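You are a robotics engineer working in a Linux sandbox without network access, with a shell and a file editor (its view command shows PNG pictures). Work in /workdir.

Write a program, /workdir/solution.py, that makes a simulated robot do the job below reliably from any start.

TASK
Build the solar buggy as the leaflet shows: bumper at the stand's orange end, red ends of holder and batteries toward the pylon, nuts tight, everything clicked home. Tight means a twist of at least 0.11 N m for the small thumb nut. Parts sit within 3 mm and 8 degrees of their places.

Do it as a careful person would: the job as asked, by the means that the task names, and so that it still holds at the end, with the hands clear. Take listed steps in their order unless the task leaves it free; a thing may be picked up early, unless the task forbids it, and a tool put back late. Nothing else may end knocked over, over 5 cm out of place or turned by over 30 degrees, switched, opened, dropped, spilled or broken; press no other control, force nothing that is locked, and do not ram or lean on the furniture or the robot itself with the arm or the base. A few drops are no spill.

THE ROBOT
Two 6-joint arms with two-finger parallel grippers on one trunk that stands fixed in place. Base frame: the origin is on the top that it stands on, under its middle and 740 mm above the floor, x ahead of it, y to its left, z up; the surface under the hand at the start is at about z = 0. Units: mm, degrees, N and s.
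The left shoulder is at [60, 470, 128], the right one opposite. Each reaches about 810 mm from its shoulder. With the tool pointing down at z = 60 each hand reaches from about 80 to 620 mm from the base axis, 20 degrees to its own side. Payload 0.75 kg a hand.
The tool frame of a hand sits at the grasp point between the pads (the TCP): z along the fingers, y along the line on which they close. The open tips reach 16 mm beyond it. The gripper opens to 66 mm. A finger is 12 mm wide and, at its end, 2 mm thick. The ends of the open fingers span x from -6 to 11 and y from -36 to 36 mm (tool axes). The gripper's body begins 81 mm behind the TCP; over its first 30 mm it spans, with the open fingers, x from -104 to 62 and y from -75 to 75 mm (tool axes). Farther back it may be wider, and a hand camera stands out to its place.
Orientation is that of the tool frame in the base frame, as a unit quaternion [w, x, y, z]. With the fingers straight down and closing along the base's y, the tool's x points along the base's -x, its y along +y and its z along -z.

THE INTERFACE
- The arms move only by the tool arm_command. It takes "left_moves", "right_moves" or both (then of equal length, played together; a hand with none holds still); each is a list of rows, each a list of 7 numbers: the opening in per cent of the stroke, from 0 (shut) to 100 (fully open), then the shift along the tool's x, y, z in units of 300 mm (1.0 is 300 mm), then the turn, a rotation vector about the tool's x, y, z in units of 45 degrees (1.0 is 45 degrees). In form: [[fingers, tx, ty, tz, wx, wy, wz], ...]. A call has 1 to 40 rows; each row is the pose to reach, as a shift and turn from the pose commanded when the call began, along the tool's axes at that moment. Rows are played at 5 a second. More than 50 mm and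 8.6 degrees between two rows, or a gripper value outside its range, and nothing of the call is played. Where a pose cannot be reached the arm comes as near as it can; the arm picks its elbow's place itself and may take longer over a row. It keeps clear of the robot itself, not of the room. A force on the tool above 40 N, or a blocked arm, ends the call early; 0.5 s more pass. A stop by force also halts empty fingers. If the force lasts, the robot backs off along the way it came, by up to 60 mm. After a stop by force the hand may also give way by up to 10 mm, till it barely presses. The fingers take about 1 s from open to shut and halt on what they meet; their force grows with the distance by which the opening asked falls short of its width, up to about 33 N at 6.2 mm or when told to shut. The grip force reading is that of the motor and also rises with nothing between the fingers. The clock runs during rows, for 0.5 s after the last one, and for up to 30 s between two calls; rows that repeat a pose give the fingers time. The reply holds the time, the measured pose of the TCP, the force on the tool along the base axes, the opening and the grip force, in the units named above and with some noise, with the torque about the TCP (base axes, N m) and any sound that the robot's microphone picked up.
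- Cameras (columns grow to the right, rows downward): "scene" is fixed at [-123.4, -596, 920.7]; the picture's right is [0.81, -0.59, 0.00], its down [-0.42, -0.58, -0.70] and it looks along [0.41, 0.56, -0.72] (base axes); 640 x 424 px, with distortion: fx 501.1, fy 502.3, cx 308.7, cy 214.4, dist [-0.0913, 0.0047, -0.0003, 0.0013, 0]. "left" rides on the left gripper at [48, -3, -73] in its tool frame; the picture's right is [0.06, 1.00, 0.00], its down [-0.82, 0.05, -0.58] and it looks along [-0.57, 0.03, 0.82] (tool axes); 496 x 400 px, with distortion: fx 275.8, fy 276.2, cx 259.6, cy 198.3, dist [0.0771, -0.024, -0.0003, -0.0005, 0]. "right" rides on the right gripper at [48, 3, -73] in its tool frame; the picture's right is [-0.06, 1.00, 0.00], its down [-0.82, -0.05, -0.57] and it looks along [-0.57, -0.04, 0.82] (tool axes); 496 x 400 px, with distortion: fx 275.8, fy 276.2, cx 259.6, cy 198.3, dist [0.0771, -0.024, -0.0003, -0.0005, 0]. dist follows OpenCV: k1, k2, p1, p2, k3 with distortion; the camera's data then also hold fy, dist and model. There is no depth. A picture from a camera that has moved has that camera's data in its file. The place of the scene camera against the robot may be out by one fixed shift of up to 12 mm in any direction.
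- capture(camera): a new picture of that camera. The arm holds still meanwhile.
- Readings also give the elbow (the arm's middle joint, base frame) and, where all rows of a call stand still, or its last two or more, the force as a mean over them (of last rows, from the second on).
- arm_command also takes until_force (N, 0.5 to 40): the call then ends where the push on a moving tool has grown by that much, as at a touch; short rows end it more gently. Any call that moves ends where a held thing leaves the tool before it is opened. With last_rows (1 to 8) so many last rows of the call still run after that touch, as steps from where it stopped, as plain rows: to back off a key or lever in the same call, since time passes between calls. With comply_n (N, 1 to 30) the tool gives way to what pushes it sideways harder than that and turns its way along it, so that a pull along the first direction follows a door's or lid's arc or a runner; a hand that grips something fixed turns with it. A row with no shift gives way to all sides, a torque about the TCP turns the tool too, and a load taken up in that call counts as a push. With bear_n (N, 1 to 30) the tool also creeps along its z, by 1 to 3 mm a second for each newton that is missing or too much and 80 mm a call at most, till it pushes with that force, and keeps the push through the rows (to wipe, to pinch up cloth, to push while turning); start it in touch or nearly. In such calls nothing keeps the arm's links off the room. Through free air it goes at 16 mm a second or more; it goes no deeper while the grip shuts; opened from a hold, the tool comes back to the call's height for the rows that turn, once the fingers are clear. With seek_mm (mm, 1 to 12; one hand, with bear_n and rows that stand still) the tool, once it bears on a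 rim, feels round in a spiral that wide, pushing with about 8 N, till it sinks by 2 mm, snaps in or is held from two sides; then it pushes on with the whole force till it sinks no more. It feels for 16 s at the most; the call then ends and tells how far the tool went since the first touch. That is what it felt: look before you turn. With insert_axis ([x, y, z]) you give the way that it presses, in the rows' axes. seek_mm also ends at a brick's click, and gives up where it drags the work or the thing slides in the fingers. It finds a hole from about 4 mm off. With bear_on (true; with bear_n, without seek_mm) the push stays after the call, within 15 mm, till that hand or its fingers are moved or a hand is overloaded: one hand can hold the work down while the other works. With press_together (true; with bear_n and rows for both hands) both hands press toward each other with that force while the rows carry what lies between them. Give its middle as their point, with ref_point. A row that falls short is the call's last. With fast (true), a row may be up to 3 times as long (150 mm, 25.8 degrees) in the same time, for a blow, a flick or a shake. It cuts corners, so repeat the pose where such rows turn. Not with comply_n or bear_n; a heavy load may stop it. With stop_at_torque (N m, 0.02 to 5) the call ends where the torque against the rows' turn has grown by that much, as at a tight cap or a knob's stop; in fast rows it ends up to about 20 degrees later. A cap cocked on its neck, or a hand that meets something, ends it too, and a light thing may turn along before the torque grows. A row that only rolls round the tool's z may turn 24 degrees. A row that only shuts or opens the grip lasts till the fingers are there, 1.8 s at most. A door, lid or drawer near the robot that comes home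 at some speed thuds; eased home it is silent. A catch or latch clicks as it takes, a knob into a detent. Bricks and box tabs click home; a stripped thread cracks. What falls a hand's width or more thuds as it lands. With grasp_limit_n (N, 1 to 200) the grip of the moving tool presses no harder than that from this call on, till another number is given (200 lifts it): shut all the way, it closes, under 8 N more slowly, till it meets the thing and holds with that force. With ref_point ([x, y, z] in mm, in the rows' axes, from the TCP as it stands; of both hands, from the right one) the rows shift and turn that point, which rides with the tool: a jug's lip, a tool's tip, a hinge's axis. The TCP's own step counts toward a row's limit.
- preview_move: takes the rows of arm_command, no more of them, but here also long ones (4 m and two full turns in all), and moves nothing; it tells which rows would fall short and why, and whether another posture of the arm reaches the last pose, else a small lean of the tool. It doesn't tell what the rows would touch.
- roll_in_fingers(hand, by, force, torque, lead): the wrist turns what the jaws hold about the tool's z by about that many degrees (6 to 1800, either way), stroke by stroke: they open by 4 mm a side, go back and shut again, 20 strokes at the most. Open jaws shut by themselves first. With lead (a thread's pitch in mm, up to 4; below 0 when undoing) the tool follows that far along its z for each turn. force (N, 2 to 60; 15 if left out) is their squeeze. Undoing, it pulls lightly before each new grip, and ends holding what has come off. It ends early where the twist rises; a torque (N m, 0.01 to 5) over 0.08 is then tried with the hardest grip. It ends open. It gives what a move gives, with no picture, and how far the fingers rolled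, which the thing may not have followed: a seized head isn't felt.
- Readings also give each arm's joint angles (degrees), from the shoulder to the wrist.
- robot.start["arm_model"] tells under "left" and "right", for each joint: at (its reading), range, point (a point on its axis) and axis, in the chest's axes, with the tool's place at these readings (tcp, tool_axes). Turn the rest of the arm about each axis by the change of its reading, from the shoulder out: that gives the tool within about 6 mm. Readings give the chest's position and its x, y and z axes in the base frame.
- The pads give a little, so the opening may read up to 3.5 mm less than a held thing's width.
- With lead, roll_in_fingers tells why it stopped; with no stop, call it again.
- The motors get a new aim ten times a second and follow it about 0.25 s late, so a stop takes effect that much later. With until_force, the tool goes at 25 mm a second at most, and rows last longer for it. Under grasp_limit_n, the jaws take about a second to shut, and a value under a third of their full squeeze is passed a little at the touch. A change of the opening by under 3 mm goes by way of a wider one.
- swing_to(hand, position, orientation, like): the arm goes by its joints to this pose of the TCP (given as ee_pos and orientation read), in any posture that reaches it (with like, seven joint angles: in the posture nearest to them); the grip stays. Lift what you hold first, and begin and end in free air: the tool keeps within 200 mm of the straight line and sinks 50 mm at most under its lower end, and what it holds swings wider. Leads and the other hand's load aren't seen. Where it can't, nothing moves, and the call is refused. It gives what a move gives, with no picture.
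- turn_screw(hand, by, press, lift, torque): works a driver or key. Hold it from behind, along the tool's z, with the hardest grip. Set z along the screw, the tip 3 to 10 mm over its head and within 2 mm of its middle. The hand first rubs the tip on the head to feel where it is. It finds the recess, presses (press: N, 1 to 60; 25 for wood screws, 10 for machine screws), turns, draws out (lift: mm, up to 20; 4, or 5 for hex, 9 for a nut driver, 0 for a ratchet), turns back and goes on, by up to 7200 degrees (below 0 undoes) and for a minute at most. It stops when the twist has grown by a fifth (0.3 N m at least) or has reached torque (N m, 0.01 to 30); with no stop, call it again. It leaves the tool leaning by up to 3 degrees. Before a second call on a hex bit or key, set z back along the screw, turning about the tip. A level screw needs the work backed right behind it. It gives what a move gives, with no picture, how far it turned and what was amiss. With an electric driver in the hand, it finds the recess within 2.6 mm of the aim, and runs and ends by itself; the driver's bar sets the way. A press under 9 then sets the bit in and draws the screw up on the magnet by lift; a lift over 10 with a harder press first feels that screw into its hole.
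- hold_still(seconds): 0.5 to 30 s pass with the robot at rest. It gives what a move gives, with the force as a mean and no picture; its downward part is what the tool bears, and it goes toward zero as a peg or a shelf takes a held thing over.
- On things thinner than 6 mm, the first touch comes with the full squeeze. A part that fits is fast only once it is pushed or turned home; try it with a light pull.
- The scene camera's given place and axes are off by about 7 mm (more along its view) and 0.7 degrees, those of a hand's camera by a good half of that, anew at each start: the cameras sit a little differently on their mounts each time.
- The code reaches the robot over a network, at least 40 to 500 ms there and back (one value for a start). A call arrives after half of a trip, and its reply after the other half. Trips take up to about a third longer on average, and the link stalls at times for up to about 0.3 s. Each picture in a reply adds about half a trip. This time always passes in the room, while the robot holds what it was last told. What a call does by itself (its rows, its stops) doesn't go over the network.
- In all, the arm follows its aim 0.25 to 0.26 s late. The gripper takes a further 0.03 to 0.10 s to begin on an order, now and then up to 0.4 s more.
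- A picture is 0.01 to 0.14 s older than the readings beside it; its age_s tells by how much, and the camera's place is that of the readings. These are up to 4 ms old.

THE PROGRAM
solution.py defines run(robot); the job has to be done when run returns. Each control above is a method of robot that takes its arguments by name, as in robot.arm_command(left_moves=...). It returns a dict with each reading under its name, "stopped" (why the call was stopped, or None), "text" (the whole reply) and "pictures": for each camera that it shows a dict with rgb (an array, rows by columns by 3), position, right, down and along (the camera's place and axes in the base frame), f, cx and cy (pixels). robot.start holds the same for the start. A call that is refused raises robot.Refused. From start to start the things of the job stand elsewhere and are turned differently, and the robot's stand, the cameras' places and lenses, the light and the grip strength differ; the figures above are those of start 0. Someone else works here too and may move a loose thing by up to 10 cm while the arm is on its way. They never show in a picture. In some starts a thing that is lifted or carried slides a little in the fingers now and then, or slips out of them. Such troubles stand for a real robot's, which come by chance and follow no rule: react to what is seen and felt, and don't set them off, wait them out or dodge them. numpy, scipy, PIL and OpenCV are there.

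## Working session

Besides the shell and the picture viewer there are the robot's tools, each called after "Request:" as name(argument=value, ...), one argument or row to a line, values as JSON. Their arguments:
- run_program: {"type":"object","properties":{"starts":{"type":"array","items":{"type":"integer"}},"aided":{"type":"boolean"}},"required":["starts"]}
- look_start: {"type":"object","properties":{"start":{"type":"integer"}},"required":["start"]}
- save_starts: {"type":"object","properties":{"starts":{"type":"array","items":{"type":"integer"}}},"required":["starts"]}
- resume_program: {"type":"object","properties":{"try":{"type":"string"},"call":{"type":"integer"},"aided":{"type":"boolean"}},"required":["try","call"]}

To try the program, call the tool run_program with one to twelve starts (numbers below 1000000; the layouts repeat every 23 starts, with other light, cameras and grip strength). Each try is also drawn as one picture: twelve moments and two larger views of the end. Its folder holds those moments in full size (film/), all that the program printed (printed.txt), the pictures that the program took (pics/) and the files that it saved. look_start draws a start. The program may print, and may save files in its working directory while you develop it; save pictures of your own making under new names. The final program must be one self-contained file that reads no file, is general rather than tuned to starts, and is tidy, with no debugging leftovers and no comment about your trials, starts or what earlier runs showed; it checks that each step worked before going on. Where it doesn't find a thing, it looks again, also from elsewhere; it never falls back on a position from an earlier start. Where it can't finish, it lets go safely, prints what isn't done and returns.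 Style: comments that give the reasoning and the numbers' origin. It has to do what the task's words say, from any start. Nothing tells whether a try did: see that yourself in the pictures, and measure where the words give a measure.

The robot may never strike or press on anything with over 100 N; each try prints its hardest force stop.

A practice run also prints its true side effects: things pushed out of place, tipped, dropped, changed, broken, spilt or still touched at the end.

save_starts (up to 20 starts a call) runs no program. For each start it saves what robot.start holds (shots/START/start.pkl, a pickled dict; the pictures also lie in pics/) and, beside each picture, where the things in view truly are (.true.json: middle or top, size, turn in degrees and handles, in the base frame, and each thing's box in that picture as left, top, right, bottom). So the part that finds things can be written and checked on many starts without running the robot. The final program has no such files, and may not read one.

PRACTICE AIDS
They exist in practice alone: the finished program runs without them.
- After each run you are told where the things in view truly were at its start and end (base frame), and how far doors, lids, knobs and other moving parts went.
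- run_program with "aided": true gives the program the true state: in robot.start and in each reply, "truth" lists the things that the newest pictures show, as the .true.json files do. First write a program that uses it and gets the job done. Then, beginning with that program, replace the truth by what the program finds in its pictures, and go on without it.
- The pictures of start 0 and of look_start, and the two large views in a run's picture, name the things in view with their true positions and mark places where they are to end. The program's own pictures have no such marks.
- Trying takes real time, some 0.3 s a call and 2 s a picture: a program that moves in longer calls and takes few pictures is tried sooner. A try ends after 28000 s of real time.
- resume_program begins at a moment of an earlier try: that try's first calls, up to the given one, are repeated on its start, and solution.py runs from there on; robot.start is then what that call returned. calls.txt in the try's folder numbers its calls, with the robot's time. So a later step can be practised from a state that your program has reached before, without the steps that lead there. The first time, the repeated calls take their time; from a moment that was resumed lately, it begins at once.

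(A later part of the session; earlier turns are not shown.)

```bash
cd /workdir && cat src/a_geometry.py src/b_solids.py src/c_parts.py
```

```text
import functools
import itertools
import math

import cv2
import numpy as np
from scipy.spatial.transform import Rotation

# ------------------------------------------------------------------ geometry
# A pose is a 4 x 4 matrix in mm. A twist is (shift in mm, rotation vector in
# radians), both along the axes of the pose that it changes.

DEG = math.pi / 180


def unit(v):
    v = np.asarray(v, float)
    return v / np.maximum(np.linalg.norm(v, axis=-1, keepdims=True), 1e-12)


def turn(rotvec):
    return cv2.Rodrigues(np.asarray(rotvec, float))[0]


def rotvec(matrix):
    return Rotation.from_matrix(matrix[:3, :3]).as_rotvec()


def pose(position=(0, 0, 0), axes=None):
    out = np.eye(4)
    out[:3, 3] = position
    if axes is not None:
        out[:3, :3] = axes
    return out


def shift(x=0.0, y=0.0, z=0.0):
    return pose((x, y, z))


def spin(axis, degrees):
    return pose(axes=turn(np.eye(3)["xyz".index(axis)] * degrees * DEG))


def inverse(t):
    return pose(-t[:3, :3].T @ t[:3, 3], t[:3, :3].T)


def apply(t, points):
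    return np.asarray(points, float) @ t[:3, :3].T + t[:3, 3]


def twisted(t, twist):
    return t @ pose(twist[:3], turn(twist[3:]))


def twist_between(a, b):
    d = inverse(a) @ b
    return np.r_[d[:3, 3], rotvec(d)]


def carry_twist(t):
    """Maps a twist of a frame to the twist of a second one fixed in it at t."""
    r, (x, y, z) = t[:3, :3].T, t[:3, 3]
    out = np.zeros((6, 6))
    out[:3, :3] = out[3:, 3:] = r
    out[:3, 3:] = -r @ np.array([[0, -z, y], [z, 0, -x], [-y, x, 0]])
    return out


def spread(mm, degrees):
    """Covariance of a twist from its standard deviations."""
    return np.diag(np.r_[np.ones(3) * mm, np.ones(3) * degrees * DEG] ** 2)


def heading(t):
    return math.degrees(math.atan2(t[1, 0], t[0, 0]))


def on_table(x, y, yaw, z=0.0):
    return shift(x, y, z) @ spin("z", yaw)


def angle_between(a, b):
    return math.degrees(math.acos(np.clip(unit(a) @ unit(b), -1, 1)))


# -------------------------------------------------------------------- solids
# Every thing is a union of boxes and cylinders. A piece is (round?, pose of
# its middle, half sizes, paint); a cylinder's axis is its own z.

# Paints as (red, green, blue), white balanced, with the table at 170.
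PAINTS = {
    "table": (170, 170, 170), "teal": (52, 125, 125), "orange": (205, 115, 55),
    "blue": (70, 110, 190), "yellow": (205, 170, 45), "pink": (195, 115, 145),
    "purple": (105, 60, 145), "green": (60, 145, 80), "red": (190, 60, 60),
    "black": (62, 62, 66), "hole": (25, 25, 25), "white": (195, 195, 195),
    "steel": (150, 150, 152), "slate": (105, 115, 130), "wood": (200, 175, 130),
    "cell": (75, 90, 120), "grey": (125, 125, 130), "brass": (150, 125, 75), "pale": (180, 180, 180),
}
PAINT_INDEX = {name: k for k, name in enumerate(PAINTS)}
# Brightness and two colour differences: linear, so that blur leaves edges in place.
TO_FEATURES = np.array([[1 / 3, 1 / 3, 1 / 3], [0.7, -0.7, 0], [0.4, 0.4, -0.8]], np.float32)
PAINT_FEATURES = np.array(list(PAINTS.values()), np.float32) @ TO_FEATURES.T


def box(x, y, z, paint, frame=np.eye(4)):
    """Each of x, y, z is a range, or a number for a range symmetric about 0."""
    ends = np.array([(-v, v) if np.isscalar(v) else sorted(v) for v in (x, y, z)], float)
    return [(False, frame @ pose(ends.mean(1)), (ends[:, 1] - ends[:, 0]) / 2, paint)]


def rod(axis, through, span, radius, paint):
    """A cylinder along x, y or z; through gives its place on the other two axes."""
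    low, high = (-span, span) if np.isscalar(span) else sorted(span)
    middle = np.insert(np.array(through, float), "xyz".index(axis), (low + high) / 2)
    lay = {"x": spin("y", 90), "y": spin("x", -90), "z": np.eye(4)}[axis]
    return [(True, pose(middle) @ lay, np.array([radius, radius, (high - low) / 2]), paint)]


def bore(x, y, z, radius):
    """A hole shows as a dark disc on the face that it opens in."""
    return rod("z", (x, y), (z - 0.02, z + 0.02), radius, "hole")


def moved(pieces, t):
    return [(is_round, t @ frame, half, paint) for is_round, frame, half, paint in pieces]


def mirrored(pieces, axes):
    """The pieces together with their mirror images across the named axes."""
    for axis in axes:
        flip = np.diag([-1.0 if name == axis else 1.0 for name in "xyzw"])
        pieces = pieces + [(r, flip @ frame @ np.diag([-1.0, 1, 1, 1]), half, paint)
                           for r, frame, half, paint in pieces]
    return pieces


class Solid:
    def __init__(self, pieces):
        self.round = np.array([p[0] for p in pieces])
        self.frames = np.array([p[1] for p in pieces])
        self.halves = np.array([p[2] for p in pieces])
        self.paints = np.array([PAINT_INDEX[p[3]] for p in pieces])
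        signs = np.array(list(itertools.product((-1, 1), repeat=3)))
        self.corners = np.concatenate([apply(f, signs * h) for f, h in zip(self.frames, self.halves)])
        self.low, self.high = self.corners.min(0), self.corners.max(0)
        self.middle = (self.low + self.high) / 2
        self.radius = np.linalg.norm(self.high - self.low) / 2
        self._fixed_edges = {}

    @staticmethod
    def _line(a, b, step):
        count = max(1, round(np.linalg.norm(b - a) / (3 * step)))
        along = (np.arange(3 * count) + 0.5) / (3 * count)
        return a + along[:, None] * (b - a), np.tile(unit(b - a), (3 * count, 1))

    def edges(self, eye, step):
        """Points about a step apart on all edges, in runs of three, and their tangents."""
        if step not in self._fixed_edges:
            found = []
            for is_round, frame, half in zip(self.round, self.frames, self.halves):
                if is_round:
                    count = 3 * max(6, round(2 * math.pi * half[0] / (3 * step)))
                    a = np.arange(count) * 2 * math.pi / count
                    tangent = np.c_[-np.sin(a), np.cos(a), 0 * a] @ frame[:3, :3].T
                    for z in (-half[2], half[2])[bool(half[2] < 0.1):]:
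                        rim = np.c_[half[0] * np.cos(a), half[0] * np.sin(a), 0 * a + z]
                        found.append((apply(frame, rim), tangent))
                    continue
                for k, u, v in itertools.product(range(3), (-1, 1), (-1, 1)):
                    thin = half[(k + 1) % 3] < 0.1 and u < 0 or half[(k + 2) % 3] < 0.1 and v < 0
                    if half[k] > 0.7 * step and not thin:
                        ends = [np.roll([s, u, v], k) * half for s in (-1, 1)]
                        found.append(self._line(*apply(frame, ends), step))
            self._fixed_edges[step] = [tuple(np.concatenate(v) for v in zip(*found))] if found else []
        found = list(self._fixed_edges[step])
        for frame, half in zip(self.frames[self.round], self.halves[self.round]):
            x, y, _ = apply(inverse(frame), eye)
            if half[2] > 0.7 * step and math.hypot(x, y) > half[0]:
                for side in (-1, 1):
                    a = math.atan2(y, x) + side * math.acos(half[0] / math.hypot(x, y))
                    ends = [(half[0] * math.cos(a), half[0] * math.sin(a), s * half[2]) for s in (-1, 1)]
                    found.append(self._line(*apply(frame, ends), step))
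        return [np.concatenate(v) for v in zip(*found)]

    def cast(self, eye, rays):
        """First hit of unit rays from the eye: distance (inf for none), paint and normal."""
        depth = np.full(len(rays), np.inf)
        paint, normal = np.zeros(len(rays), int), np.zeros((len(rays), 3))
        to_middle = self.frames[:, :3, 3] - eye
        reach = (to_middle ** 2).sum(1) - (self.halves ** 2).sum(1)
        along = rays @ to_middle.T
        ray, piece = np.nonzero(along * np.abs(along) >= reach - 1e6 * (reach < 0))
        if not len(ray):
            return depth, paint, normal
        axes, half, is_round = self.frames[piece, :3, :3], self.halves[piece], self.round[piece]
        o = -np.einsum("mij,mi->mj", self.frames[:, :3, :3], to_middle)[piece]
        d = np.einsum("nij,ni->nj", axes, rays[ray])
        d[np.abs(d) < 1e-9] = 1e-9
        near, far = (-o - half * np.sign(d)) / d, (-o + half * np.sign(d)) / d
        a, b = (d[:, :2] ** 2).sum(1), (o[:, :2] * d[:, :2]).sum(1)
        square = b * b - a * ((o[:, :2] ** 2).sum(1) - half[:, 0] ** 2)
        root = np.sqrt(np.maximum(square, 0))
        near[is_round, :2] = ((-b - root) / a)[is_round, None]
        far[is_round, :2] = ((-b + root) / a)[is_round, None]
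        enter = near.max(1)
        hits = np.flatnonzero((enter < far.min(1)) & (enter > 0))
        hits = hits[np.argsort(-enter[hits])]
        first = np.full(len(rays), -1)
        first[ray[hits]] = hits
        seen = first >= 0
        k = first[seen]
        face = near[k].argmax(1)
        local = -np.eye(3)[face] * np.sign(d[k])
        wall = is_round[k] & (face < 2)
        local[wall] = unit((o[k] + d[k] * enter[k, None])[wall] * [1, 1, 0])
        depth[seen], paint[seen] = enter[k], self.paints[piece[k]]
        normal[seen] = np.einsum("nij,nj->ni", axes[k], local)
        return depth, paint, normal

    def distance(self, points):
        """How far each point lies outside (negative: inside)."""
        local = np.einsum("mij,nmi->nmj", self.frames[:, :3, :3], points[:, None] - self.frames[:, :3, 3])
        over = np.abs(local) - self.halves
        over[:, self.round, 0] = np.hypot(*local[:, self.round, :2].transpose(2, 0, 1)) - self.halves[self.round, 0]
        over[:, self.round, 1] = -1e3
        return (np.linalg.norm(np.maximum(over, 0), axis=2) + np.minimum(over.max(2), 0)).min(1)


# --------------------------------------------------------------------- parts
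# Sizes in mm, measured from close pictures of the kit. Each part's origin is the
# middle of its underside, with x toward the bumper once it is built in.

# A finger is a wedge: rows of (z, x from, x to, thickness) in the tool frame.
FINGER = [(16, -1.4, 8.6, 2), (-20, -14.4, 16, 17.5), (-48, -25.3, 30.7, 23), (-66, -30.3, 34.7, 24)]


class Rest:
    """A way to lie on the table: the pose, the paint that shows best, and the least turn that looks the same."""

    def __init__(self, t, key, symmetry):
        self.pose, self.key, self.symmetry = t, key, symmetry


class Kind:
    """colours: the paints that tell it apart, the plainest first. symmetry: the least turn about its z
    that leaves it the same (0: any). rolls: the axis of a part that may lie rolled by any angle."""

    def __init__(self, name, pieces, colours, symmetry, count=1, raised=0.0, rolls=None):
        self.name, self.solid, self.colours, self.count = name, Solid(pieces), colours.split(), count
        self.pieces, self.symmetry = pieces, symmetry
        self.rests = [Rest(shift(z=raised), colours.split()[0], symmetry)]
        self.twins = [spin("z", angle) for angle in range(0, 360, symmetry or 360)]
        self.axis = "z" if symmetry == 0 else rolls

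    def rolled(self, degrees):
        """A turn about the axis of a round part."""
        through = self.solid.middle * [0, 0, 1]
        return pose(through) @ spin(self.axis, degrees) @ pose(-through)

    def nearest_twin(self, t, reference):
        """Of the poses that look like t, the one nearest the reference."""
        options = [t @ twin for twin in self.twins]
        if self.axis:
            i, j = np.roll([1, 2, 0], -"xyz".index(self.axis))[:2]
            offs = [option[:3, :3].T @ reference[:3, :3] for option in options]
            options = [option @ self.rolled(math.atan2(r[j, i] - r[i, j], r[i, i] + r[j, j]) / DEG)
                       for option, r in zip(options, offs)]
        return max(options, key=lambda option: (option[:3, :3] * reference[:3, :3]).sum())


def pocket(x, half_x, half_y, top):
    walls = mirrored(box((half_x - 2.2, half_x), half_y, (DECK, top), "teal"), "x")
    return moved(walls + mirrored(box(half_x - 2.2, (half_y - 2.2, half_y), (DECK, top), "teal"), "y"), shift(x))


DECK = 3.0
FRONT_AXLE, REAR_AXLE, BUMPER_PEGS, SWITCH_POCKET, PYLON_POCKET, BAY = 85.5, -96.4, 107.4, 60.1, -68.2, -2.5
POST, POST_TOP, STAND_TOP = 42.0, 55.0, 19.8

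AXLE_BLOCKS = (mirrored(box((2.8, 11.9), (20, 28), (DECK, 16), "teal"), "xy")
               + rod("z", (8, 24), (16, 20), 1.8, "teal") + rod("z", (-8, -24), (16, 20), 1.8, "teal"))
CHASSIS = Kind("chassis", (
    box(116, 29, (0, DECK), "teal") + box((100.3, 114.3), 28, (DECK, DECK + 0.04), "orange")
    + mirrored(rod("z", (BUMPER_PEGS, 16), (DECK, 11.4), 2.2, "teal") + box((BAY - 36.2, BAY + 36.2), (26.4, 29), (DECK, 10), "teal")
               + box((-55.8, 51.7), (8.8, 11.3), (DECK, DECK + 0.04), "orange"), "y")
    + moved(AXLE_BLOCKS, shift(FRONT_AXLE)) + moved(AXLE_BLOCKS, shift(REAR_AXLE))
    + pocket(SWITCH_POCKET, 8.3, 13.5, 6.8) + pocket(PYLON_POCKET, 12.3, 14.7, 9.5)
    + moved(mirrored(rod("z", (20, 0), (DECK, 9.6), 2.2, "teal") + rod("z", (POST, 0), (DECK, 40.6), 2.5, "teal")
                     + rod("z", (POST, 0), (40.6, POST_TOP), 2.5, "steel"), "x"), shift(BAY))), "teal orange", 360)


def stand_end(sign, paint):
    return (box((sign * 117.3, sign * 119.4), 32.2, (STAND_TOP, 26.2), paint)
            + mirrored(box((sign * 60, sign * 117.3), (30.1, 32.2), (STAND_TOP, 26.2), paint), "y")
            + box((sign * 119.2, sign * 132.1), 7.6, (0, 2), "steel"))


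STAND = Kind("stand", box((-119.2, 90.8), 32.2, (0, STAND_TOP), "wood") + box((90.8, 119.2), 32.2, (0, STAND_TOP), "orange")
             + stand_end(1, "orange") + stand_end(-1, "grey"), "wood orange", 360)
AXLE = Kind("axle", moved(rod("y", (0, 0), 19.5, 5.1, "yellow") + rod("y", (0, 0), 37.3, 1.8, "steel") + mirrored(
    rod("y", (0, 0), (37.3, 47.3), 21.7, "black") + rod("y", (0, 0), (37.25, 47.35), 15.7, "yellow"), "y"),
    shift(z=21.7)), "yellow black", 180, count=2, rolls="y")
KEEPER = Kind("keeper", box(12, 28, (0, 10), "blue") + bore(8, 24, 10, 2.1) + bore(-8, -24, 10, 2.1), "blue", 180, count=2)
BUMPER = Kind("bumper", box(7, 28, (0, 14), "orange") + mirrored(bore(0, 16, 14, 2.6), "y"), "orange", 180)
SWITCH = Kind("switch", box(6, 11, (0, 15.5), "black") + box(4.3, 7.2, (15.5, 18), "red"), "red black", 180)
HOLDER = Kind("holder", (
    box(29.6, 25, (0, 1.8), "black") + mirrored(box((13.1, 29.4), 7.5, (1.8, 8.5), "black") + bore(20, 0, 8.5, 2.8), "x")
    + mirrored(box((13, 26.6), (22.9, 25), (1.8, 8.6), "black"), "xy")
    + mirrored(box((26.6, 29.6), (7.5, 22.5), (1.8, 17.3), "black") + box((-29.4, -26.6), (7.5, 22.5), (1.8, 17.5), "red")
               + box((-22.2, -13.8), (13.8, 16.2), (1.8, 1.84), "white") + box((-19.2, -16.8), (10.8, 19.2), (1.8, 1.84), "white"), "y")),
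    "black red", 360)
BATTERY = Kind("battery", rod("x", (0, 7.1), (-15, 25), 7.1, "green") + rod("x", (0, 7.1), (-24, -15), 7.1, "red"),
               "green red", 360, count=2, rolls="x")
SPACER = Kind("spacer", rod("z", (0, 0), (0, 36), 7, "pink") + bore(0, 0, 36, 2.9), "pink", 0, count=2)
PANEL = Kind("panel", (
    box(52, 28, (0, 2), "black") + mirrored(bore(POST, 0, 2, 3), "x") + box(33.5, 25, (2, 2.02), "cell")
    + mirrored(box((7.9, 9.1), (1, 24), (2, 2.06), "white") + box((25, 26.2), (1, 24), (2, 2.06), "white"), "xy")),
    "cell", 180, raised=12.0)
NUT = Kind("nut", rod("z", (0, 0), (0, 11), 10.5, "orange") + bore(0, 0, 11, 2.8), "orange", 0, count=2)
PYLON = Kind("pylon", (
    box(9.4, 12.4, (0, 6.5), "pale") + box(6.8, 8, (6.5, 59.3), "pale") + box(15.8, 13.8, (59.3, 61), "white")
    + mirrored(box((6.5, 15.8), (10.6, 13.8), (61, 67), "white") + box((13.4, 15.8), (5.5, 10.6), (61, 67), "white"), "xy")),
    "white", 180)


def motor_body(span, paint):
    return box(span, 6, (0, 15), paint) + mirrored(rod("x", (2.5, 7.5), span, 7.5, paint), "y")


MOTOR = Kind("motor", (
    motor_body((-10.9, 9.9), "slate") + motor_body((9.9, 15.4), "black") + rod("x", (0, 7.5), (-16, -10.9), 2.8, "brass")
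    + rod("x", (0, 7.5), (-23, -16), 1, "white") + mirrored(box((-2, 5), (1.7, 3.7), (15, 15.04), "hole"), "y")), "slate black", 360)
CLIP = Kind("clip", box(6.3, 14.1, (17, 19), "yellow") + mirrored(box(6.3, (10.5, 14.1), (0, 17), "yellow"), "y"), "yellow", 180)
PROPELLER = Kind("propeller", rod("z", (0, 0), (0, 14), 8, "purple") + [
    piece for k in range(4) for piece in moved(rod("z", (26, 0), (4, 5), 17, "purple"), spin("z", 90 * k))], "purple", 90)

# Large and plain ones first: what they cover can't be mistaken for a later one.
PARTS = [CHASSIS, AXLE, PANEL, PROPELLER, KEEPER, HOLDER, BATTERY, BUMPER, SPACER, NUT, CLIP, SWITCH, PYLON, MOTOR]
LEAFLET_LEAN = 63.0


def leaflet(width):
    """The sheet and the space under it, from the middle of its front edge."""
    return Kind("leaflet", box((0, 330), width / 2, (-130, 0), "white", spin("y", -LEAFLET_LEAN)), "paper", 360)
```

```bash
cd /workdir && cat src/d_vision.py src/e_arm.py
```

```text
# -------------------------------------------------------------------- vision
# A thing is located by laying the edges of its solid on the edges in a hand
# camera's picture. All results are relative to that camera, so they don't
# suffer from the arm's own errors.


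# Ranges of hue (degrees), vividness and brightness that the paints took in many lights.
COLOUR_RANGES = {
    "teal": ((190, 230), (0.25, 2), (20, 220)), "wood": ((55, 85), (0.13, 0.45), (90, 300)),
    "blue": ((238, 268), (0.33, 2), (25, 220)), "cell": ((236, 268), (0.16, 0.55), (25, 110)),
    "green": ((125, 180), (0.14, 2), (25, 230)), "orange": ((40, 62), (0.42, 2), (35, 240)),
    "pink": ((-8, 26), (0.17, 0.5), (40, 240)), "red": ((20, 39), (0.38, 2), (25, 200)),
    "slate": ((222, 272), (0.055, 0.17), (45, 175)), "yellow": ((64, 92), (0.45, 2), (35, 230)),
    "purple": ((280, 325), (0.25, 2), (15, 190)), "black": ((0, 360), (0, 0.14), (0, 78)),
    "shaded black": ((0, 360), (0, 0.14), (0, 38)), "white": ((0, 360), (0, 0.09), (0, 400)), "table": ((0, 360), (0, 0.04), (62, 400)),
}


def finger_corners(gap, side):
    return np.array([(x, side * (gap / 2 + y), z) for z, x0, x1, thick in FINGER
                     for x in (x0, x1) for y in (0, thick)])


class View:
    """One picture, white balanced, with the fingers masked out."""

    def __init__(self, picture, gains, tool_in_camera, gap):
        self.focal = np.array([picture["f"], picture.get("fy", picture["f"])])
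        self.centre = np.array([picture["cx"], picture["cy"]])
        self.lens = np.array(picture.get("dist", [0] * 5), float)
        rgb = picture["rgb"].astype(np.float32) * np.float32(gains)
        self.free = np.ones(rgb.shape[:2], np.uint8)
        for side in (-1, 1) if gap is not None else ():
            corners = self.pixels(apply(tool_in_camera, finger_corners(gap, side)))
            cv2.fillConvexPoly(self.free, cv2.convexHull(corners.round().astype(np.int32)), 0)
        self.free = cv2.erode(self.free, np.ones((7, 7), np.uint8), borderValue=0)
        features = rgb @ TO_FEATURES.T
        few = features[::4, ::4][self.free[::4, ::4] > 0]
        grey = np.hypot(few[:, 1], few[:, 2]) < 0.1 * few[:, 0]
        level = np.percentile(few[grey, 0] if grey.sum() > 100 else few[:, 0], 75)
        self.features = features * np.float32(PAINTS["table"][0] / level)
        self._slopes, self._masks = {}, {}

    def matches(self, paint):
        """Mask of the pixels that could show this paint."""
        if paint not in self._masks:
            light, a, b = cv2.split(cv2.GaussianBlur(self.features, (0, 0), 1.5 if paint == "table" else 0.7))
            hue, vividness = np.degrees(np.arctan2(b, a)), np.hypot(a, b) / (light + 12)
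            (hue_from, hue_to), (dull, vivid), (dark, bright) = COLOUR_RANGES[paint]
            if paint == "white":  # it differs from the grey table only by being brighter than its surroundings
                dark = 1.13 * cv2.medianBlur(np.clip(light, 0, 255).astype(np.uint8), 61)
            self._masks[paint] = (((hue - hue_from) % 360 <= hue_to - hue_from) & (vividness >= dull) & (vividness <= vivid)
                                  & (light >= dark) & (light <= bright) & (self.free > 0))
        return self._masks[paint]

    def pixels(self, points):
        flat = points[..., :2] / np.maximum(points[..., 2:], 1.0)
        x, y = flat[..., 0], flat[..., 1]
        k1, k2, p1, p2, _ = self.lens
        r2 = np.minimum(x * x + y * y, 2.0)
        bent = flat * (1 + k1 * r2 + k2 * r2 * r2)[..., None]
        bent += np.stack([2 * p1 * x * y + p2 * (r2 + 2 * x * x), p1 * (r2 + 2 * y * y) + 2 * p2 * x * y], -1)
        return bent * self.focal + self.centre

    def rays(self, pixels):
        flat = (np.reshape(pixels, (-1, 1, 2)) - self.centre) / self.focal
        flat = cv2.undistortPoints(flat.astype(float), np.eye(3), self.lens)[:, 0]
        return unit(np.c_[flat, np.ones(len(flat))])

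    @staticmethod
    def read(image, pixels):
        grid = np.float32(pixels).reshape(len(pixels), -1, 2)
        return cv2.remap(image, grid, None, cv2.INTER_LINEAR).reshape(pixels.shape[:-1] + image.shape[2:])

    @staticmethod
    def lies_on(mask, pixels):
        u, v = (np.clip(pixels[..., k] + 0.5, 0, mask.shape[1 - k] - 1).astype(int) for k in (0, 1))
        return mask[v, u] > 0

    def is_free(self, pixels):
        return self.lies_on(self.free, pixels)

    def slopes(self, blur):
        """Gradients of the features to the right and downward, per pixel."""
        if blur not in self._slopes:
            smooth = cv2.GaussianBlur(self.features, (0, 0), blur)
            self._slopes[blur] = [cv2.Scharr(smooth, -1, *d, scale=1 / 32) * self.free[..., None]
                                  for d in ((1, 0), (0, 1))]
        return self._slopes[blur]


def cast(scene, rays):
    """First hits of the camera's rays on a list of (solid, pose in the camera)."""
    depth = np.full(len(rays), np.inf)
    paint, normal, owner = np.zeros(len(rays), int), np.zeros((len(rays), 3)), np.full(len(rays), -1)
    for k, (solid, t) in enumerate(scene):
        middle = apply(t, solid.middle)
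        near = np.flatnonzero((rays @ middle) ** 2 >= middle @ middle - solid.radius ** 2)
        if len(near):
            d, p, n = solid.cast(inverse(t)[:3, 3], rays[near] @ t[:3, :3])
            closer = d < depth[near]
            near = near[closer]
            depth[near], paint[near], normal[near], owner[near] = d[closer], p[closer], n[closer] @ t[:3, :3].T, k
    return depth, paint, normal, owner


class Outline:
    """Short runs of edge that should show in a picture, and the step in colour across each."""

    def __init__(self, view, points, tangents, contrast, t):
        self.view, self.points, self.tangents, self.contrast = view, points, tangents, contrast
        self.place(t)

    def place(self, t):
        seen = apply(t, self.points)
        self.pixels = self.view.pixels(seen)
        along = self.view.pixels(seen + 0.1 * self.tangents @ t[:3, :3].T) - self.pixels
        self.normals = unit(along[..., ::-1] * [-1, 1])

    @classmethod
    def of(cls, view, solid, t, others=(), spacing=3.0):
        eye = inverse(t)[:3, 3]
        distance = max(np.linalg.norm(solid.middle - eye) - 0.3 * solid.radius, 60)
        step = 2 ** (round(2 * math.log2(spacing * distance / view.focal[0])) / 2)
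        points, tangents = (v.reshape(-1, 3, 3) for v in solid.edges(eye, step))
        out = cls(view, points, tangents, np.zeros((len(points), 3)), t)
        sight = unit(points[:, 1] - eye)
        out.keep(view.is_free(out.pixels).all(1) & (apply(t, points[:, 1])[:, 2] > 20)
                 & (np.abs((sight * tangents[:, 1]).sum(1)) < 0.97))
        if not len(out.points):
            return out
        # Two rays just beside each run tell whether it is hidden and what lies on its sides.
        sides = out.pixels[:, 1, None] + out.normals[:, 1, None] * np.array([[-0.6], [0.6]])
        rays = view.rays(sides)
        depth, paint, normal, owner = (v.reshape(len(sides), 2, -1) for v in cast([(solid, t), *others], rays))
        own = np.linalg.norm(out.points[:, 1] - eye, axis=1)
        behind = (depth[..., 0] - own[:, None]) / (own[:, None] / view.focal[0])
        slack = 1.2 + 1.5 / np.maximum(np.abs((rays.reshape(normal.shape) * normal).sum(2)), 0.1)
        visible = (behind > -slack).all(1) & ((behind < slack) & (owner[..., 0] == 0)).any(1)
        differs = (paint[:, 0, 0] != paint[:, 1, 0]) | ((normal[:, 0] * normal[:, 1]).sum(1) < 0.8)
        out.contrast = PAINT_FEATURES[paint[:, 1, 0]] - PAINT_FEATURES[paint[:, 0, 0]]
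        out.keep(visible & (differs | (behind > slack + 4).any(1)))
        return out

    def keep(self, chosen):
        for name in ("points", "tangents", "contrast", "pixels", "normals"):
            setattr(self, name, getattr(self, name)[chosen])

    def response(self, offsets, blur):
        """How well the picture's gradient answers each run when moved by (run, offset, 2) pixels."""
        where = self.pixels[:, :, None] + offsets[:, None]
        slope = sum((self.view.read(image, where) * np.float32(self.normals[:, :, None, k, None])).mean(1)
                    for k, image in enumerate(self.view.slopes(blur)))
        colour = np.linalg.norm(self.contrast[:, 1:], axis=1)[:, None]
        hue_step = (slope[..., 1:] * self.contrast[:, None, 1:]).sum(2) / np.maximum(colour, 1)
        # Shading can turn round all but the large steps in brightness.
        light = np.where(np.abs(self.contrast[:, :1]) > 75, slope[..., 0] * np.sign(self.contrast[:, :1]),
                         np.abs(slope[..., 0]))
        coloured = hue_step + np.minimum(0.5 * np.abs(slope[..., 0]), np.maximum(hue_step, 0))
        return np.maximum(np.where(colour > 25, coloured, light), 0)

    def weights(self):
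        """Edges between different paints show in any light; creases may not."""
        return np.where(np.abs(self.contrast).max(1) > 25, 1.0, 0.45)

    def best_shift(self, reach):
        """The shift of the whole outline, in pixels, that lays it on most edges; and its score."""
        grid = np.linspace(-1, 1, 2 * max(1, math.ceil(reach / 1.7)) + 1) * reach
        offsets = np.stack(np.meshgrid(grid, grid), -1).reshape(-1, 2)
        offsets = offsets[np.linalg.norm(offsets, axis=1) <= 1.1 * reach]
        answer = self.response(np.broadcast_to(offsets, (len(self.points),) + offsets.shape), 1.2)
        score = self.weights() @ (answer / (answer + 3)) / self.weights().sum()
        score -= 0.02 * (offsets ** 2).sum(1) / reach ** 2
        return offsets[score.argmax()], score.max()

    def candidates(self, reach):
        """Edges found along each run's normal: offsets in pixels and strengths from 0 to 1."""
        steps = np.arange(-reach, reach + 0.1, 0.5)
        answer = self.response(self.normals[:, 1, None] * steps[:, None], 0.6)
        before, middle, after = answer[:, :-2], answer[:, 1:-1], answer[:, 2:]
        peak = (middle > before) & (middle >= after)
        offsets = steps[1:-1] + 0.25 * (before - after) / np.minimum(before - 2 * middle + after, -1e-6) * peak
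        strength = middle ** 2 / (middle ** 2 + 6) * (middle / (answer.max(1, keepdims=True) + 1e-6)) ** 0.5
        return offsets, strength * peak

    def jacobian(self, t):
        """Pixels along each run's normal per twist of the thing."""
        point = self.points[:, 1]
        seen = apply(t, point)
        scaled = self.normals[:, 1] * self.view.focal / seen[:, 2:]
        push = np.c_[scaled, -(scaled * seen[:, :2]).sum(1) / seen[:, 2]] @ t[:3, :3]
        return np.c_[push, np.cross(point, push)]


class Fit:
    """A pose in the camera, what the picture alone knows of it, and how well it fits (0 to 1)."""

    def __init__(self, t, information=np.zeros((6, 6)), quality=0.0, runs=0):
        self.pose, self.information, self.quality, self.runs = t, information, quality, runs
        self.likeness = quality


def align(outline, t, prior, covariance, widths):
    """Weighted least squares onto the nearest edges, with a capture width that shrinks."""
    stiffness = np.linalg.inv(covariance)
    outline.place(t)
    offsets, strength = outline.candidates(2 * widths[0] + 1)
    start = outline.pixels[:, 1], outline.normals[:, 1]
    for width in widths:
        miss = offsets - ((outline.pixels[:, 1] - start[0]) * start[1]).sum(1)[:, None]
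        near = strength * np.exp(-0.5 * (miss / width) ** 2)
        total = near.sum(1)
        weight = outline.weights() * total / (total + 0.25)
        # Errors along one edge go together, so many runs count for less than their number.
        weight /= 0.5 ** 2 * max(1.0, weight.sum() / 40)
        rows = outline.jacobian(t)
        # Edges are seen about 0.12 mm out of place, so a thing's size tells its distance only so well.
        outward = outline.points[:, 1] - outline.points[:, 1].mean(0)
        swell = (rows[:, :3] * outward).sum(1) * 0.12 / (np.sqrt((outward ** 2).sum(1).mean()) + 1e-6)
        weighted = rows.T * weight - np.outer(rows.T @ (weight * swell), weight * swell) / (1 + weight @ swell ** 2)
        information, pull = weighted @ rows, weighted @ ((near * miss).sum(1) / (total + 1e-9))
        t = twisted(t, np.linalg.solve(information + stiffness, pull + stiffness @ twist_between(t, prior)))
        outline.place(t)
    quality = outline.weights() @ near.max(1) / outline.weights().sum()
    return Fit(t, information, quality, len(near))


def slid(outline, t, covariance, reach):
    """The likeliest change of pose that slides the outline onto the most edges within reach pixels."""
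    wanted = outline.normals[:, 1] @ outline.best_shift(reach)[0]
    rows = outline.jacobian(t)
    weighted = rows.T * 8 / len(rows)
    return twisted(t, np.linalg.solve(weighted @ rows + np.linalg.inv(covariance), weighted @ wanted))


def fit(view, solid, guess, covariance, reach=6.0, others=(), prior=None):
    """Locates a solid whose picture lies within reach pixels of the guess."""
    t, prior = guess, guess if prior is None else prior
    if reach > 2:
        outline = Outline.of(view, solid, t, others, 3.0)
        outline.keep(slice(None, None, 1 + len(outline.points) // 150))
        if len(outline.points) < 5:
            return Fit(guess)
        t = slid(outline, t, covariance, reach)
    for widths in ((2.5, 2.5, 2, 2, 1.5, 1.5), (1.3, 1.1, 1, 0.9, 0.9)):
        outline = Outline.of(view, solid, t, others, 3.0 if widths[0] > 2 else 2.0)
        if len(outline.points) < 5:
            return Fit(guess)
        found = align(outline, t, prior, covariance, widths)
        t = found.pose
    return found


def fit_from_afar(view, solid, guess, covariance, reach):
    """For large things with many look-alike edges: the strong ones are matched first."""
    def strong_edges(t):
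        outline = Outline.of(view, solid, t)
        outline.keep(outline.weights() > 0.9)
        outline.keep(slice(None, None, 1 + len(outline.points) // 150))
        return outline
    outline = strong_edges(guess)
    if len(outline.points) < 10:
        return Fit(guess)
    t = align(outline, slid(outline, guess, covariance, reach), guess, covariance, (7, 7, 6, 5, 4, 3)).pose
    return fit(view, solid, t, covariance, 0, prior=guess)


def finger_outline(view, gap, tool_in_camera):
    """The edges of both fingers that stand against the background: outer, tip and inner."""
    points, tangents = [], []
    for side in (-1, 1):
        for a, b, runs in (((15.6, 17.0, -19), (8.8, 2.4, 15), 10), ((7.6, 0, 16), (-0.4, 0, 16), 3),
                           ((-2.1, 0.2, 14), (-17.6, 4.5, -29), 14)):
            a, b = ((np.array(p) + [0, gap / 2, 0]) * [1, side, 1] for p in (a, b))
            points.append(a + (np.arange(3 * runs) + 0.5)[:, None] / (3 * runs) * (b - a))
            tangents.append(np.tile(unit(b - a) * side, (3 * runs, 1)))
    points, tangents = (np.concatenate(v).reshape(-1, 3, 3) for v in (points, tangents))
    return Outline(view, points, tangents, np.tile([100.0, 0, 0], (len(points), 1)), tool_in_camera)


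def calibrate_camera(pictures, given_mount, gap):
    """White balance from the grey table, and the camera's true place on the hand from the fingers."""
    colours = np.concatenate([p["rgb"][:140:3, ::3].reshape(-1, 3) for p in pictures]).astype(float) + 1
    colours = colours[colours.mean(1) > np.percentile(colours.mean(1), 30)]
    gains = 1 / np.median(colours / colours.mean(1)[:, None], 0)
    # Only the fingers stay in place from picture to picture, so only they stay sharp.
    blend = dict(pictures[0], rgb=np.percentile([p["rgb"] for p in pictures], 70, axis=0))
    view, given = View(blend, gains, None, None), inverse(given_mount)
    fits = []
    for depth in (-12, -8, -4, 0, 4, 8, 12):
        t = shift(z=depth) @ given
        outline = finger_outline(view, gap, t)
        t = shift(*outline.best_shift(30)[0] * t[2, 3] / view.focal) @ t
        for widths in ((6, 6, 5, 4, 3), (2, 1.5, 1, 1, 0.9)):
            found = align(outline, t, given, spread(6, 0.3), widths)
            t = found.pose
        fits.append(found)
    best = max(fits, key=lambda f: f.quality)
    return gains, inverse(best.pose), best.quality


# ---------------------------------------------------------------------- arms

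JOINTS = [0, 1, 3, 4, 5, 6]  # the third of the seven listed joints is rigid
DOWN = spin("y", 180)
STROKE = 66.0


class Trouble(Exception):
    """A step went wrong in a way that a fresh attempt may cure."""


class Arm:
    """Moves one arm to true poses, making up for its encoder offsets and its friction."""

    # What the cameras calibrate: six joint zeros, then twists of the foot and of the tool.
    ERROR_SIZES = np.r_[np.array([1.2, 1.0, 1.0, 3.0, 2.0, 3.0]) * DEG,
                        0.7, 0.7, 1.5, np.array([0.3, 0.3, 0.1]) * DEG,
                        0.7, 0.7, 1.0, np.array([0.25, 0.25, 0.3]) * DEG]

    def __init__(self, robot, name):
        self.robot, self.name = robot, name
        self.side = 1 if name == "left" else -1
        start, model = robot.start, robot.start["arm_model"][name]
        chest = pose(start["chest position"], np.array(start["chest axes"]).T)
        self.zero = np.array(model["at"])[JOINTS] * DEG
        self.limits = np.array(model["range"])[JOINTS] * DEG
        self.points = apply(chest, np.array(model["point"])[JOINTS])
        self.axes = unit(np.array(model["axis"])[JOINTS] @ chest[:3, :3].T)
        self.home = chest @ pose(model["tcp"], Rotation.from_matrix(np.array(model["tool_axes"]).T).as_matrix())
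        self.foot = pose(self.points[1])
        self._home_angles, (hinge, forearm, along) = self._angles(self.home)
        self._senses = np.sign((self.axes * [(0, 0, 1), hinge, hinge, forearm, hinge, along]).sum(1))
        self.errors = np.zeros(18)
        self.opening = STROKE
        self.take(start)
        given = start["pictures"][name]
        axes = Rotation.from_matrix(np.array([given["right"], given["down"], given["along"]], float).T).as_matrix()
        self.mount, self.gains = inverse(self.chain(self.q)[0]) @ pose(given["position"], axes), np.ones(3)
        self.sliding = np.zeros(6)
        self.aim = self.q + self.lead(self.q, self.sliding)

    def chain(self, q):
        """Pose of the tool as the motors see it, and its twist per radian of each joint."""
        t, points, axes = np.eye(4), [], []
        for point, axis, angle in zip(self.points, self.axes, q - self.zero):
            points.append(apply(t, point))
            axes.append(t[:3, :3] @ axis)
            r = turn(axis * angle)
            t = t @ pose(point - r @ point, r)
        t = t @ self.home
        return t, np.vstack([(np.cross(axes, t[:3, 3] - points) @ t[:3, :3]).T, (axes @ t[:3, :3]).T])

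    def _invert(self, target, q):
        for _ in range(40):
            t, rows = self.chain(q)
            step = np.linalg.lstsq(rows, twist_between(t, target), rcond=None)[0]
            q = q + step * min(1.0, 0.5 / (np.abs(step).max() + 1e-12))
            if np.abs(step).max() < 1e-4:
                return q
        return None

    def _foot_error(self):
        return twisted(self.foot, self.errors[6:12]) @ inverse(self.foot)

    def tool(self, q=None):
        """The true pose of the tool."""
        q = self.q if q is None else q
        return twisted(self._foot_error() @ self.chain(q + self.errors[:6])[0], self.errors[12:])

    def error_rows(self, q):
        """Twist of the tool per calibration number."""
        t, rows = self.chain(q + self.errors[:6])
        return np.hstack([rows, carry_twist(inverse(self.foot) @ t), np.eye(6)])

    def _angles(self, tools):
        """Joint angles in closed form (elbow up, wrist unflipped), each in its own sense and from its own zero."""
        wrist = tools[..., :3, :3] @ apply(inverse(self.home), self.points[4]) + tools[..., :3, 3] - self.points[1]
        upper, fore = np.linalg.norm(self.points[2] - self.points[1]), np.linalg.norm(self.points[4] - self.points[2])
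        swing, span = np.arctan2(wrist[..., 1], wrist[..., 0]), np.linalg.norm(wrist, axis=-1)
        bend = np.arccos(np.clip((span ** 2 - upper ** 2 - fore ** 2) / (2 * upper * fore), -1, 1))
        rise = np.arcsin(wrist[..., 2] / span) + np.arctan2(fore * np.sin(bend), upper + fore * np.cos(bend))
        hinge = np.stack([-np.sin(swing), np.cos(swing), 0 * swing], -1)
        forearm = np.stack([np.cos(swing) * np.cos(rise - bend), np.sin(swing) * np.cos(rise - bend), np.sin(rise - bend)], -1)
        under, y, z = np.cross(hinge, forearm), tools[..., :3, 1], tools[..., :3, 2]
        twist = np.arctan2((z * hinge).sum(-1), (z * under).sum(-1))
        pivot = np.cos(twist)[..., None] * hinge - np.sin(twist)[..., None] * under
        roll = np.arctan2((np.cross(pivot, y) * z).sum(-1), (pivot * y).sum(-1))
        angles = np.stack([swing, -rise, bend, twist, np.arccos(np.clip((z * forearm).sum(-1), -1, 1)), roll], -1)
        return angles, (hinge, forearm, z)

    def roughly(self, targets):
        """Joint readings for one pose or many, good to about a degree."""
        angles = self._angles(inverse(self._foot_error()) @ targets)[0]
        q = self.zero + self._senses * (angles - self._home_angles) - self.errors[:6]
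        return (q + math.pi) % (2 * math.pi) - math.pi

    def solve(self, target, near=None):
        """Joint readings that truly give this pose, or None."""
        wanted = inverse(self._foot_error()) @ target @ inverse(twisted(np.eye(4), self.errors[12:]))
        q = self._invert(wanted, (self.roughly(target) if near is None else near) + self.errors[:6])
        return None if q is None else q - self.errors[:6]

    def margin(self, q):
        """Degrees to the nearest joint limit. A nearly straight elbow or wrist counts as one."""
        if q is None:
            return -1.0
        low = np.maximum(self.limits[:, 0], np.array([-180, -180, 32, -80, 10, -180]) * DEG)
        high = np.minimum(self.limits[:, 1], np.array([180, 180, 150, 80, 180, 180]) * DEG)
        return np.minimum(q - low, high - q).min(-1) / DEG - 4

    def take(self, reply):
        """Keeps the readings. Joint angles come in steps of 0.1 degree; the pose reading refines them."""
        w, x, y, z = reply[self.name + "_orientation"]
        read = pose(reply[self.name + "_ee_pos"], Rotation.from_quat([x, y, z, w]).as_matrix())
        rough = np.array(reply[self.name + "_joint angles"])[JOINTS] * DEG
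        t, rows = self.chain(rough)
        weighted = rows.T @ np.linalg.inv(spread(0.1, 0.06))
        self.q = rough + np.linalg.solve(weighted @ rows + np.eye(6) / (0.03 * DEG) ** 2,
                                         weighted @ twist_between(t, read))
        self.gap = reply[self.name + "_finger_gap"]
        self.force = np.array(reply[self.name + "_force"])

    def lead(self, q, sliding):
        """How far each joint's command runs ahead of it while it slides forward (+1) or back (-1).

        Measured on the free arm: the shoulder's friction and sag grow with the reach."""
        reach = np.linalg.norm((self.chain(q)[0][:3, 3] - self.points[1])[:2]) / 500
        friction = np.array([0.11, 0.1 + 0.8 * reach, 0.3, 0.12, 0.08, 0.17])
        return (np.array([0, -1.1 * reach, -0.4, 0, 0, 0]) + friction * sliding) * DEG

    def send(self, targets, **options):
        """One call. The targets are poses relative to the commanded pose at its start."""
        rows = [[100 * self.opening / STROKE, *t[:3, 3] / 300, *rotvec(t) / (45 * DEG)] for t in targets]
        reply = self.robot.arm_command(**{self.name + "_moves": [[float(v) for v in row] for row in rows]}, **options)
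        self.take(reply)
        return reply

    def play(self, path, rest=2, touching=False, **options):
        """Runs through joint positions, one a row, taking up each joint's friction where it turns round."""
        path, last = list(path) + [path[-1]] * rest, self.q
        while True:
            base, targets = inverse(self.chain(self.aim)[0]), [np.eye(4)]
            while path and len(targets) <= 36:
                q = path.pop(0)
                turned = np.abs(q - last) > 0.1 * DEG
                self.sliding, last = np.where(turned, np.sign(q - last), self.sliding), np.where(turned, q, last)
                self.aim = q + self.lead(q, self.sliding)
                step = twist_between(targets[-1], base @ self.chain(self.aim)[0])
                # A row may span 50 mm and 8.6 degrees.
                parts = 1 + int(max(np.linalg.norm(step[:3]) / 48, np.linalg.norm(step[3:]) / (8.4 * DEG)))
                targets += [twisted(targets[-1], step * (k + 1) / parts) for k in range(parts)]
            reply = self.send(targets[1:41], **options)
            if reply["stopped"] or not path:
                if not touching:
                    self.aim = self.q + np.clip(self.aim - self.q, self.lead(self.q, -1.5), self.lead(self.q, 1.5))
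                return reply

    def glide(self, q, **options):
        """To a joint position, easing in and out so that the soft joints don't overshoot."""
        marks = [self.chain(self.q + (q - self.q) * k / 4)[0] for k in range(5)]
        steps = np.array([twist_between(a, b) for a, b in zip(marks, marks[1:])])
        length = max(np.linalg.norm(steps[:, :3], axis=1).sum() / 40, np.linalg.norm(steps[:, 3:], axis=1).sum() / (7.5 * DEG))
        return self.play([self.q + (q - self.q) * share for share in eased(length)], **options)

    def straight(self, start, target, speed):
        """Joint positions along a straight way to a true pose, up to speed mm apart."""
        here = self.tool(start)
        whole = twist_between(here, target)
        path = [start]
        for share in eased(max(np.linalg.norm(whole[:3]) / speed, np.linalg.norm(whole[3:]) / (6 * DEG))):
            path.append(self.solve(twisted(here, whole * share), path[-1]))
            if path[-1] is None or self.margin(path[-1]) < min(-3.0, self.margin(start) - 0.5):
                raise Trouble("a straight move leaves the %s arm's reach" % self.name)
        return path[1:]

    def line(self, target, speed=20.0, **options):
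        return self.play(self.straight(self.q, target, speed), **options)

    def settle(self, target, way=(0, 0, -1), within=0.4, tries=6):
        """Comes to rest at the target, heading along way.

        The joints stick and slip, so small corrections miss. Each one is therefore made with a
        run-up that has all joints sliding in the same sense every time."""
        goal = self.solve(target, self.q)
        back = self.solve(shift(*-8 * np.array(way)) @ target, self.q)
        if goal is None or back is None:
            raise Trouble("a pose is beyond the %s arm's reach" % self.name)
        sense = np.where(np.abs(goal - back) > 0.15 * DEG, np.sign(goal - back), 1)
        run_up = sense * np.maximum(np.abs(goal - back), np.array([0.4, 0.4, 0.6, 0.5, 0.6, 0.6]) * DEG)
        for attempt in range(tries):
            start = [self.q + (goal - run_up - self.q) * share for share in (0.5, 1, 1)]
            self.play(start + [goal - run_up * share for share in (0.75, 0.5, 0.3, 0.15, 0.05, 0)])
            expected = self.q + self.lead(self.q, sense)
            self.aim += (expected - self.aim) * (1.0, 0.7, 0.5)[min(attempt, 2)]
            off = self.tool()[:3, 3] - target[:3, 3]
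            along = off @ way
            if np.linalg.norm(off - along * np.array(way)) < within * (1 + 0.15 * attempt) and abs(along) < 1.5:
                return

    def bear(self, force, rows=8, **options):
        """Pushes along the tool. The robot moves the command itself, so where it ends is only guessed."""
        reply = self.send([np.eye(4)] * rows, bear_n=force, **options)
        self.sliding = np.zeros(6)
        self.aim = self.q + self.lead(self.q, self.sliding)
        return reply

    def grip(self, opening, **options):
        self.opening = float(np.clip(opening, 0, STROKE))
        return self.send([np.eye(4)] * 3, **options)


def eased(length):
    """Shares of a way that is so many full rows long, with slower rows at both ends."""
    count = math.ceil(length + 2)
    speeds = np.minimum(np.minimum(np.arange(1, count + 1) / 2, np.arange(count, 0, -1) / 3), 1)
    return np.cumsum(speeds) / speeds.sum()
```

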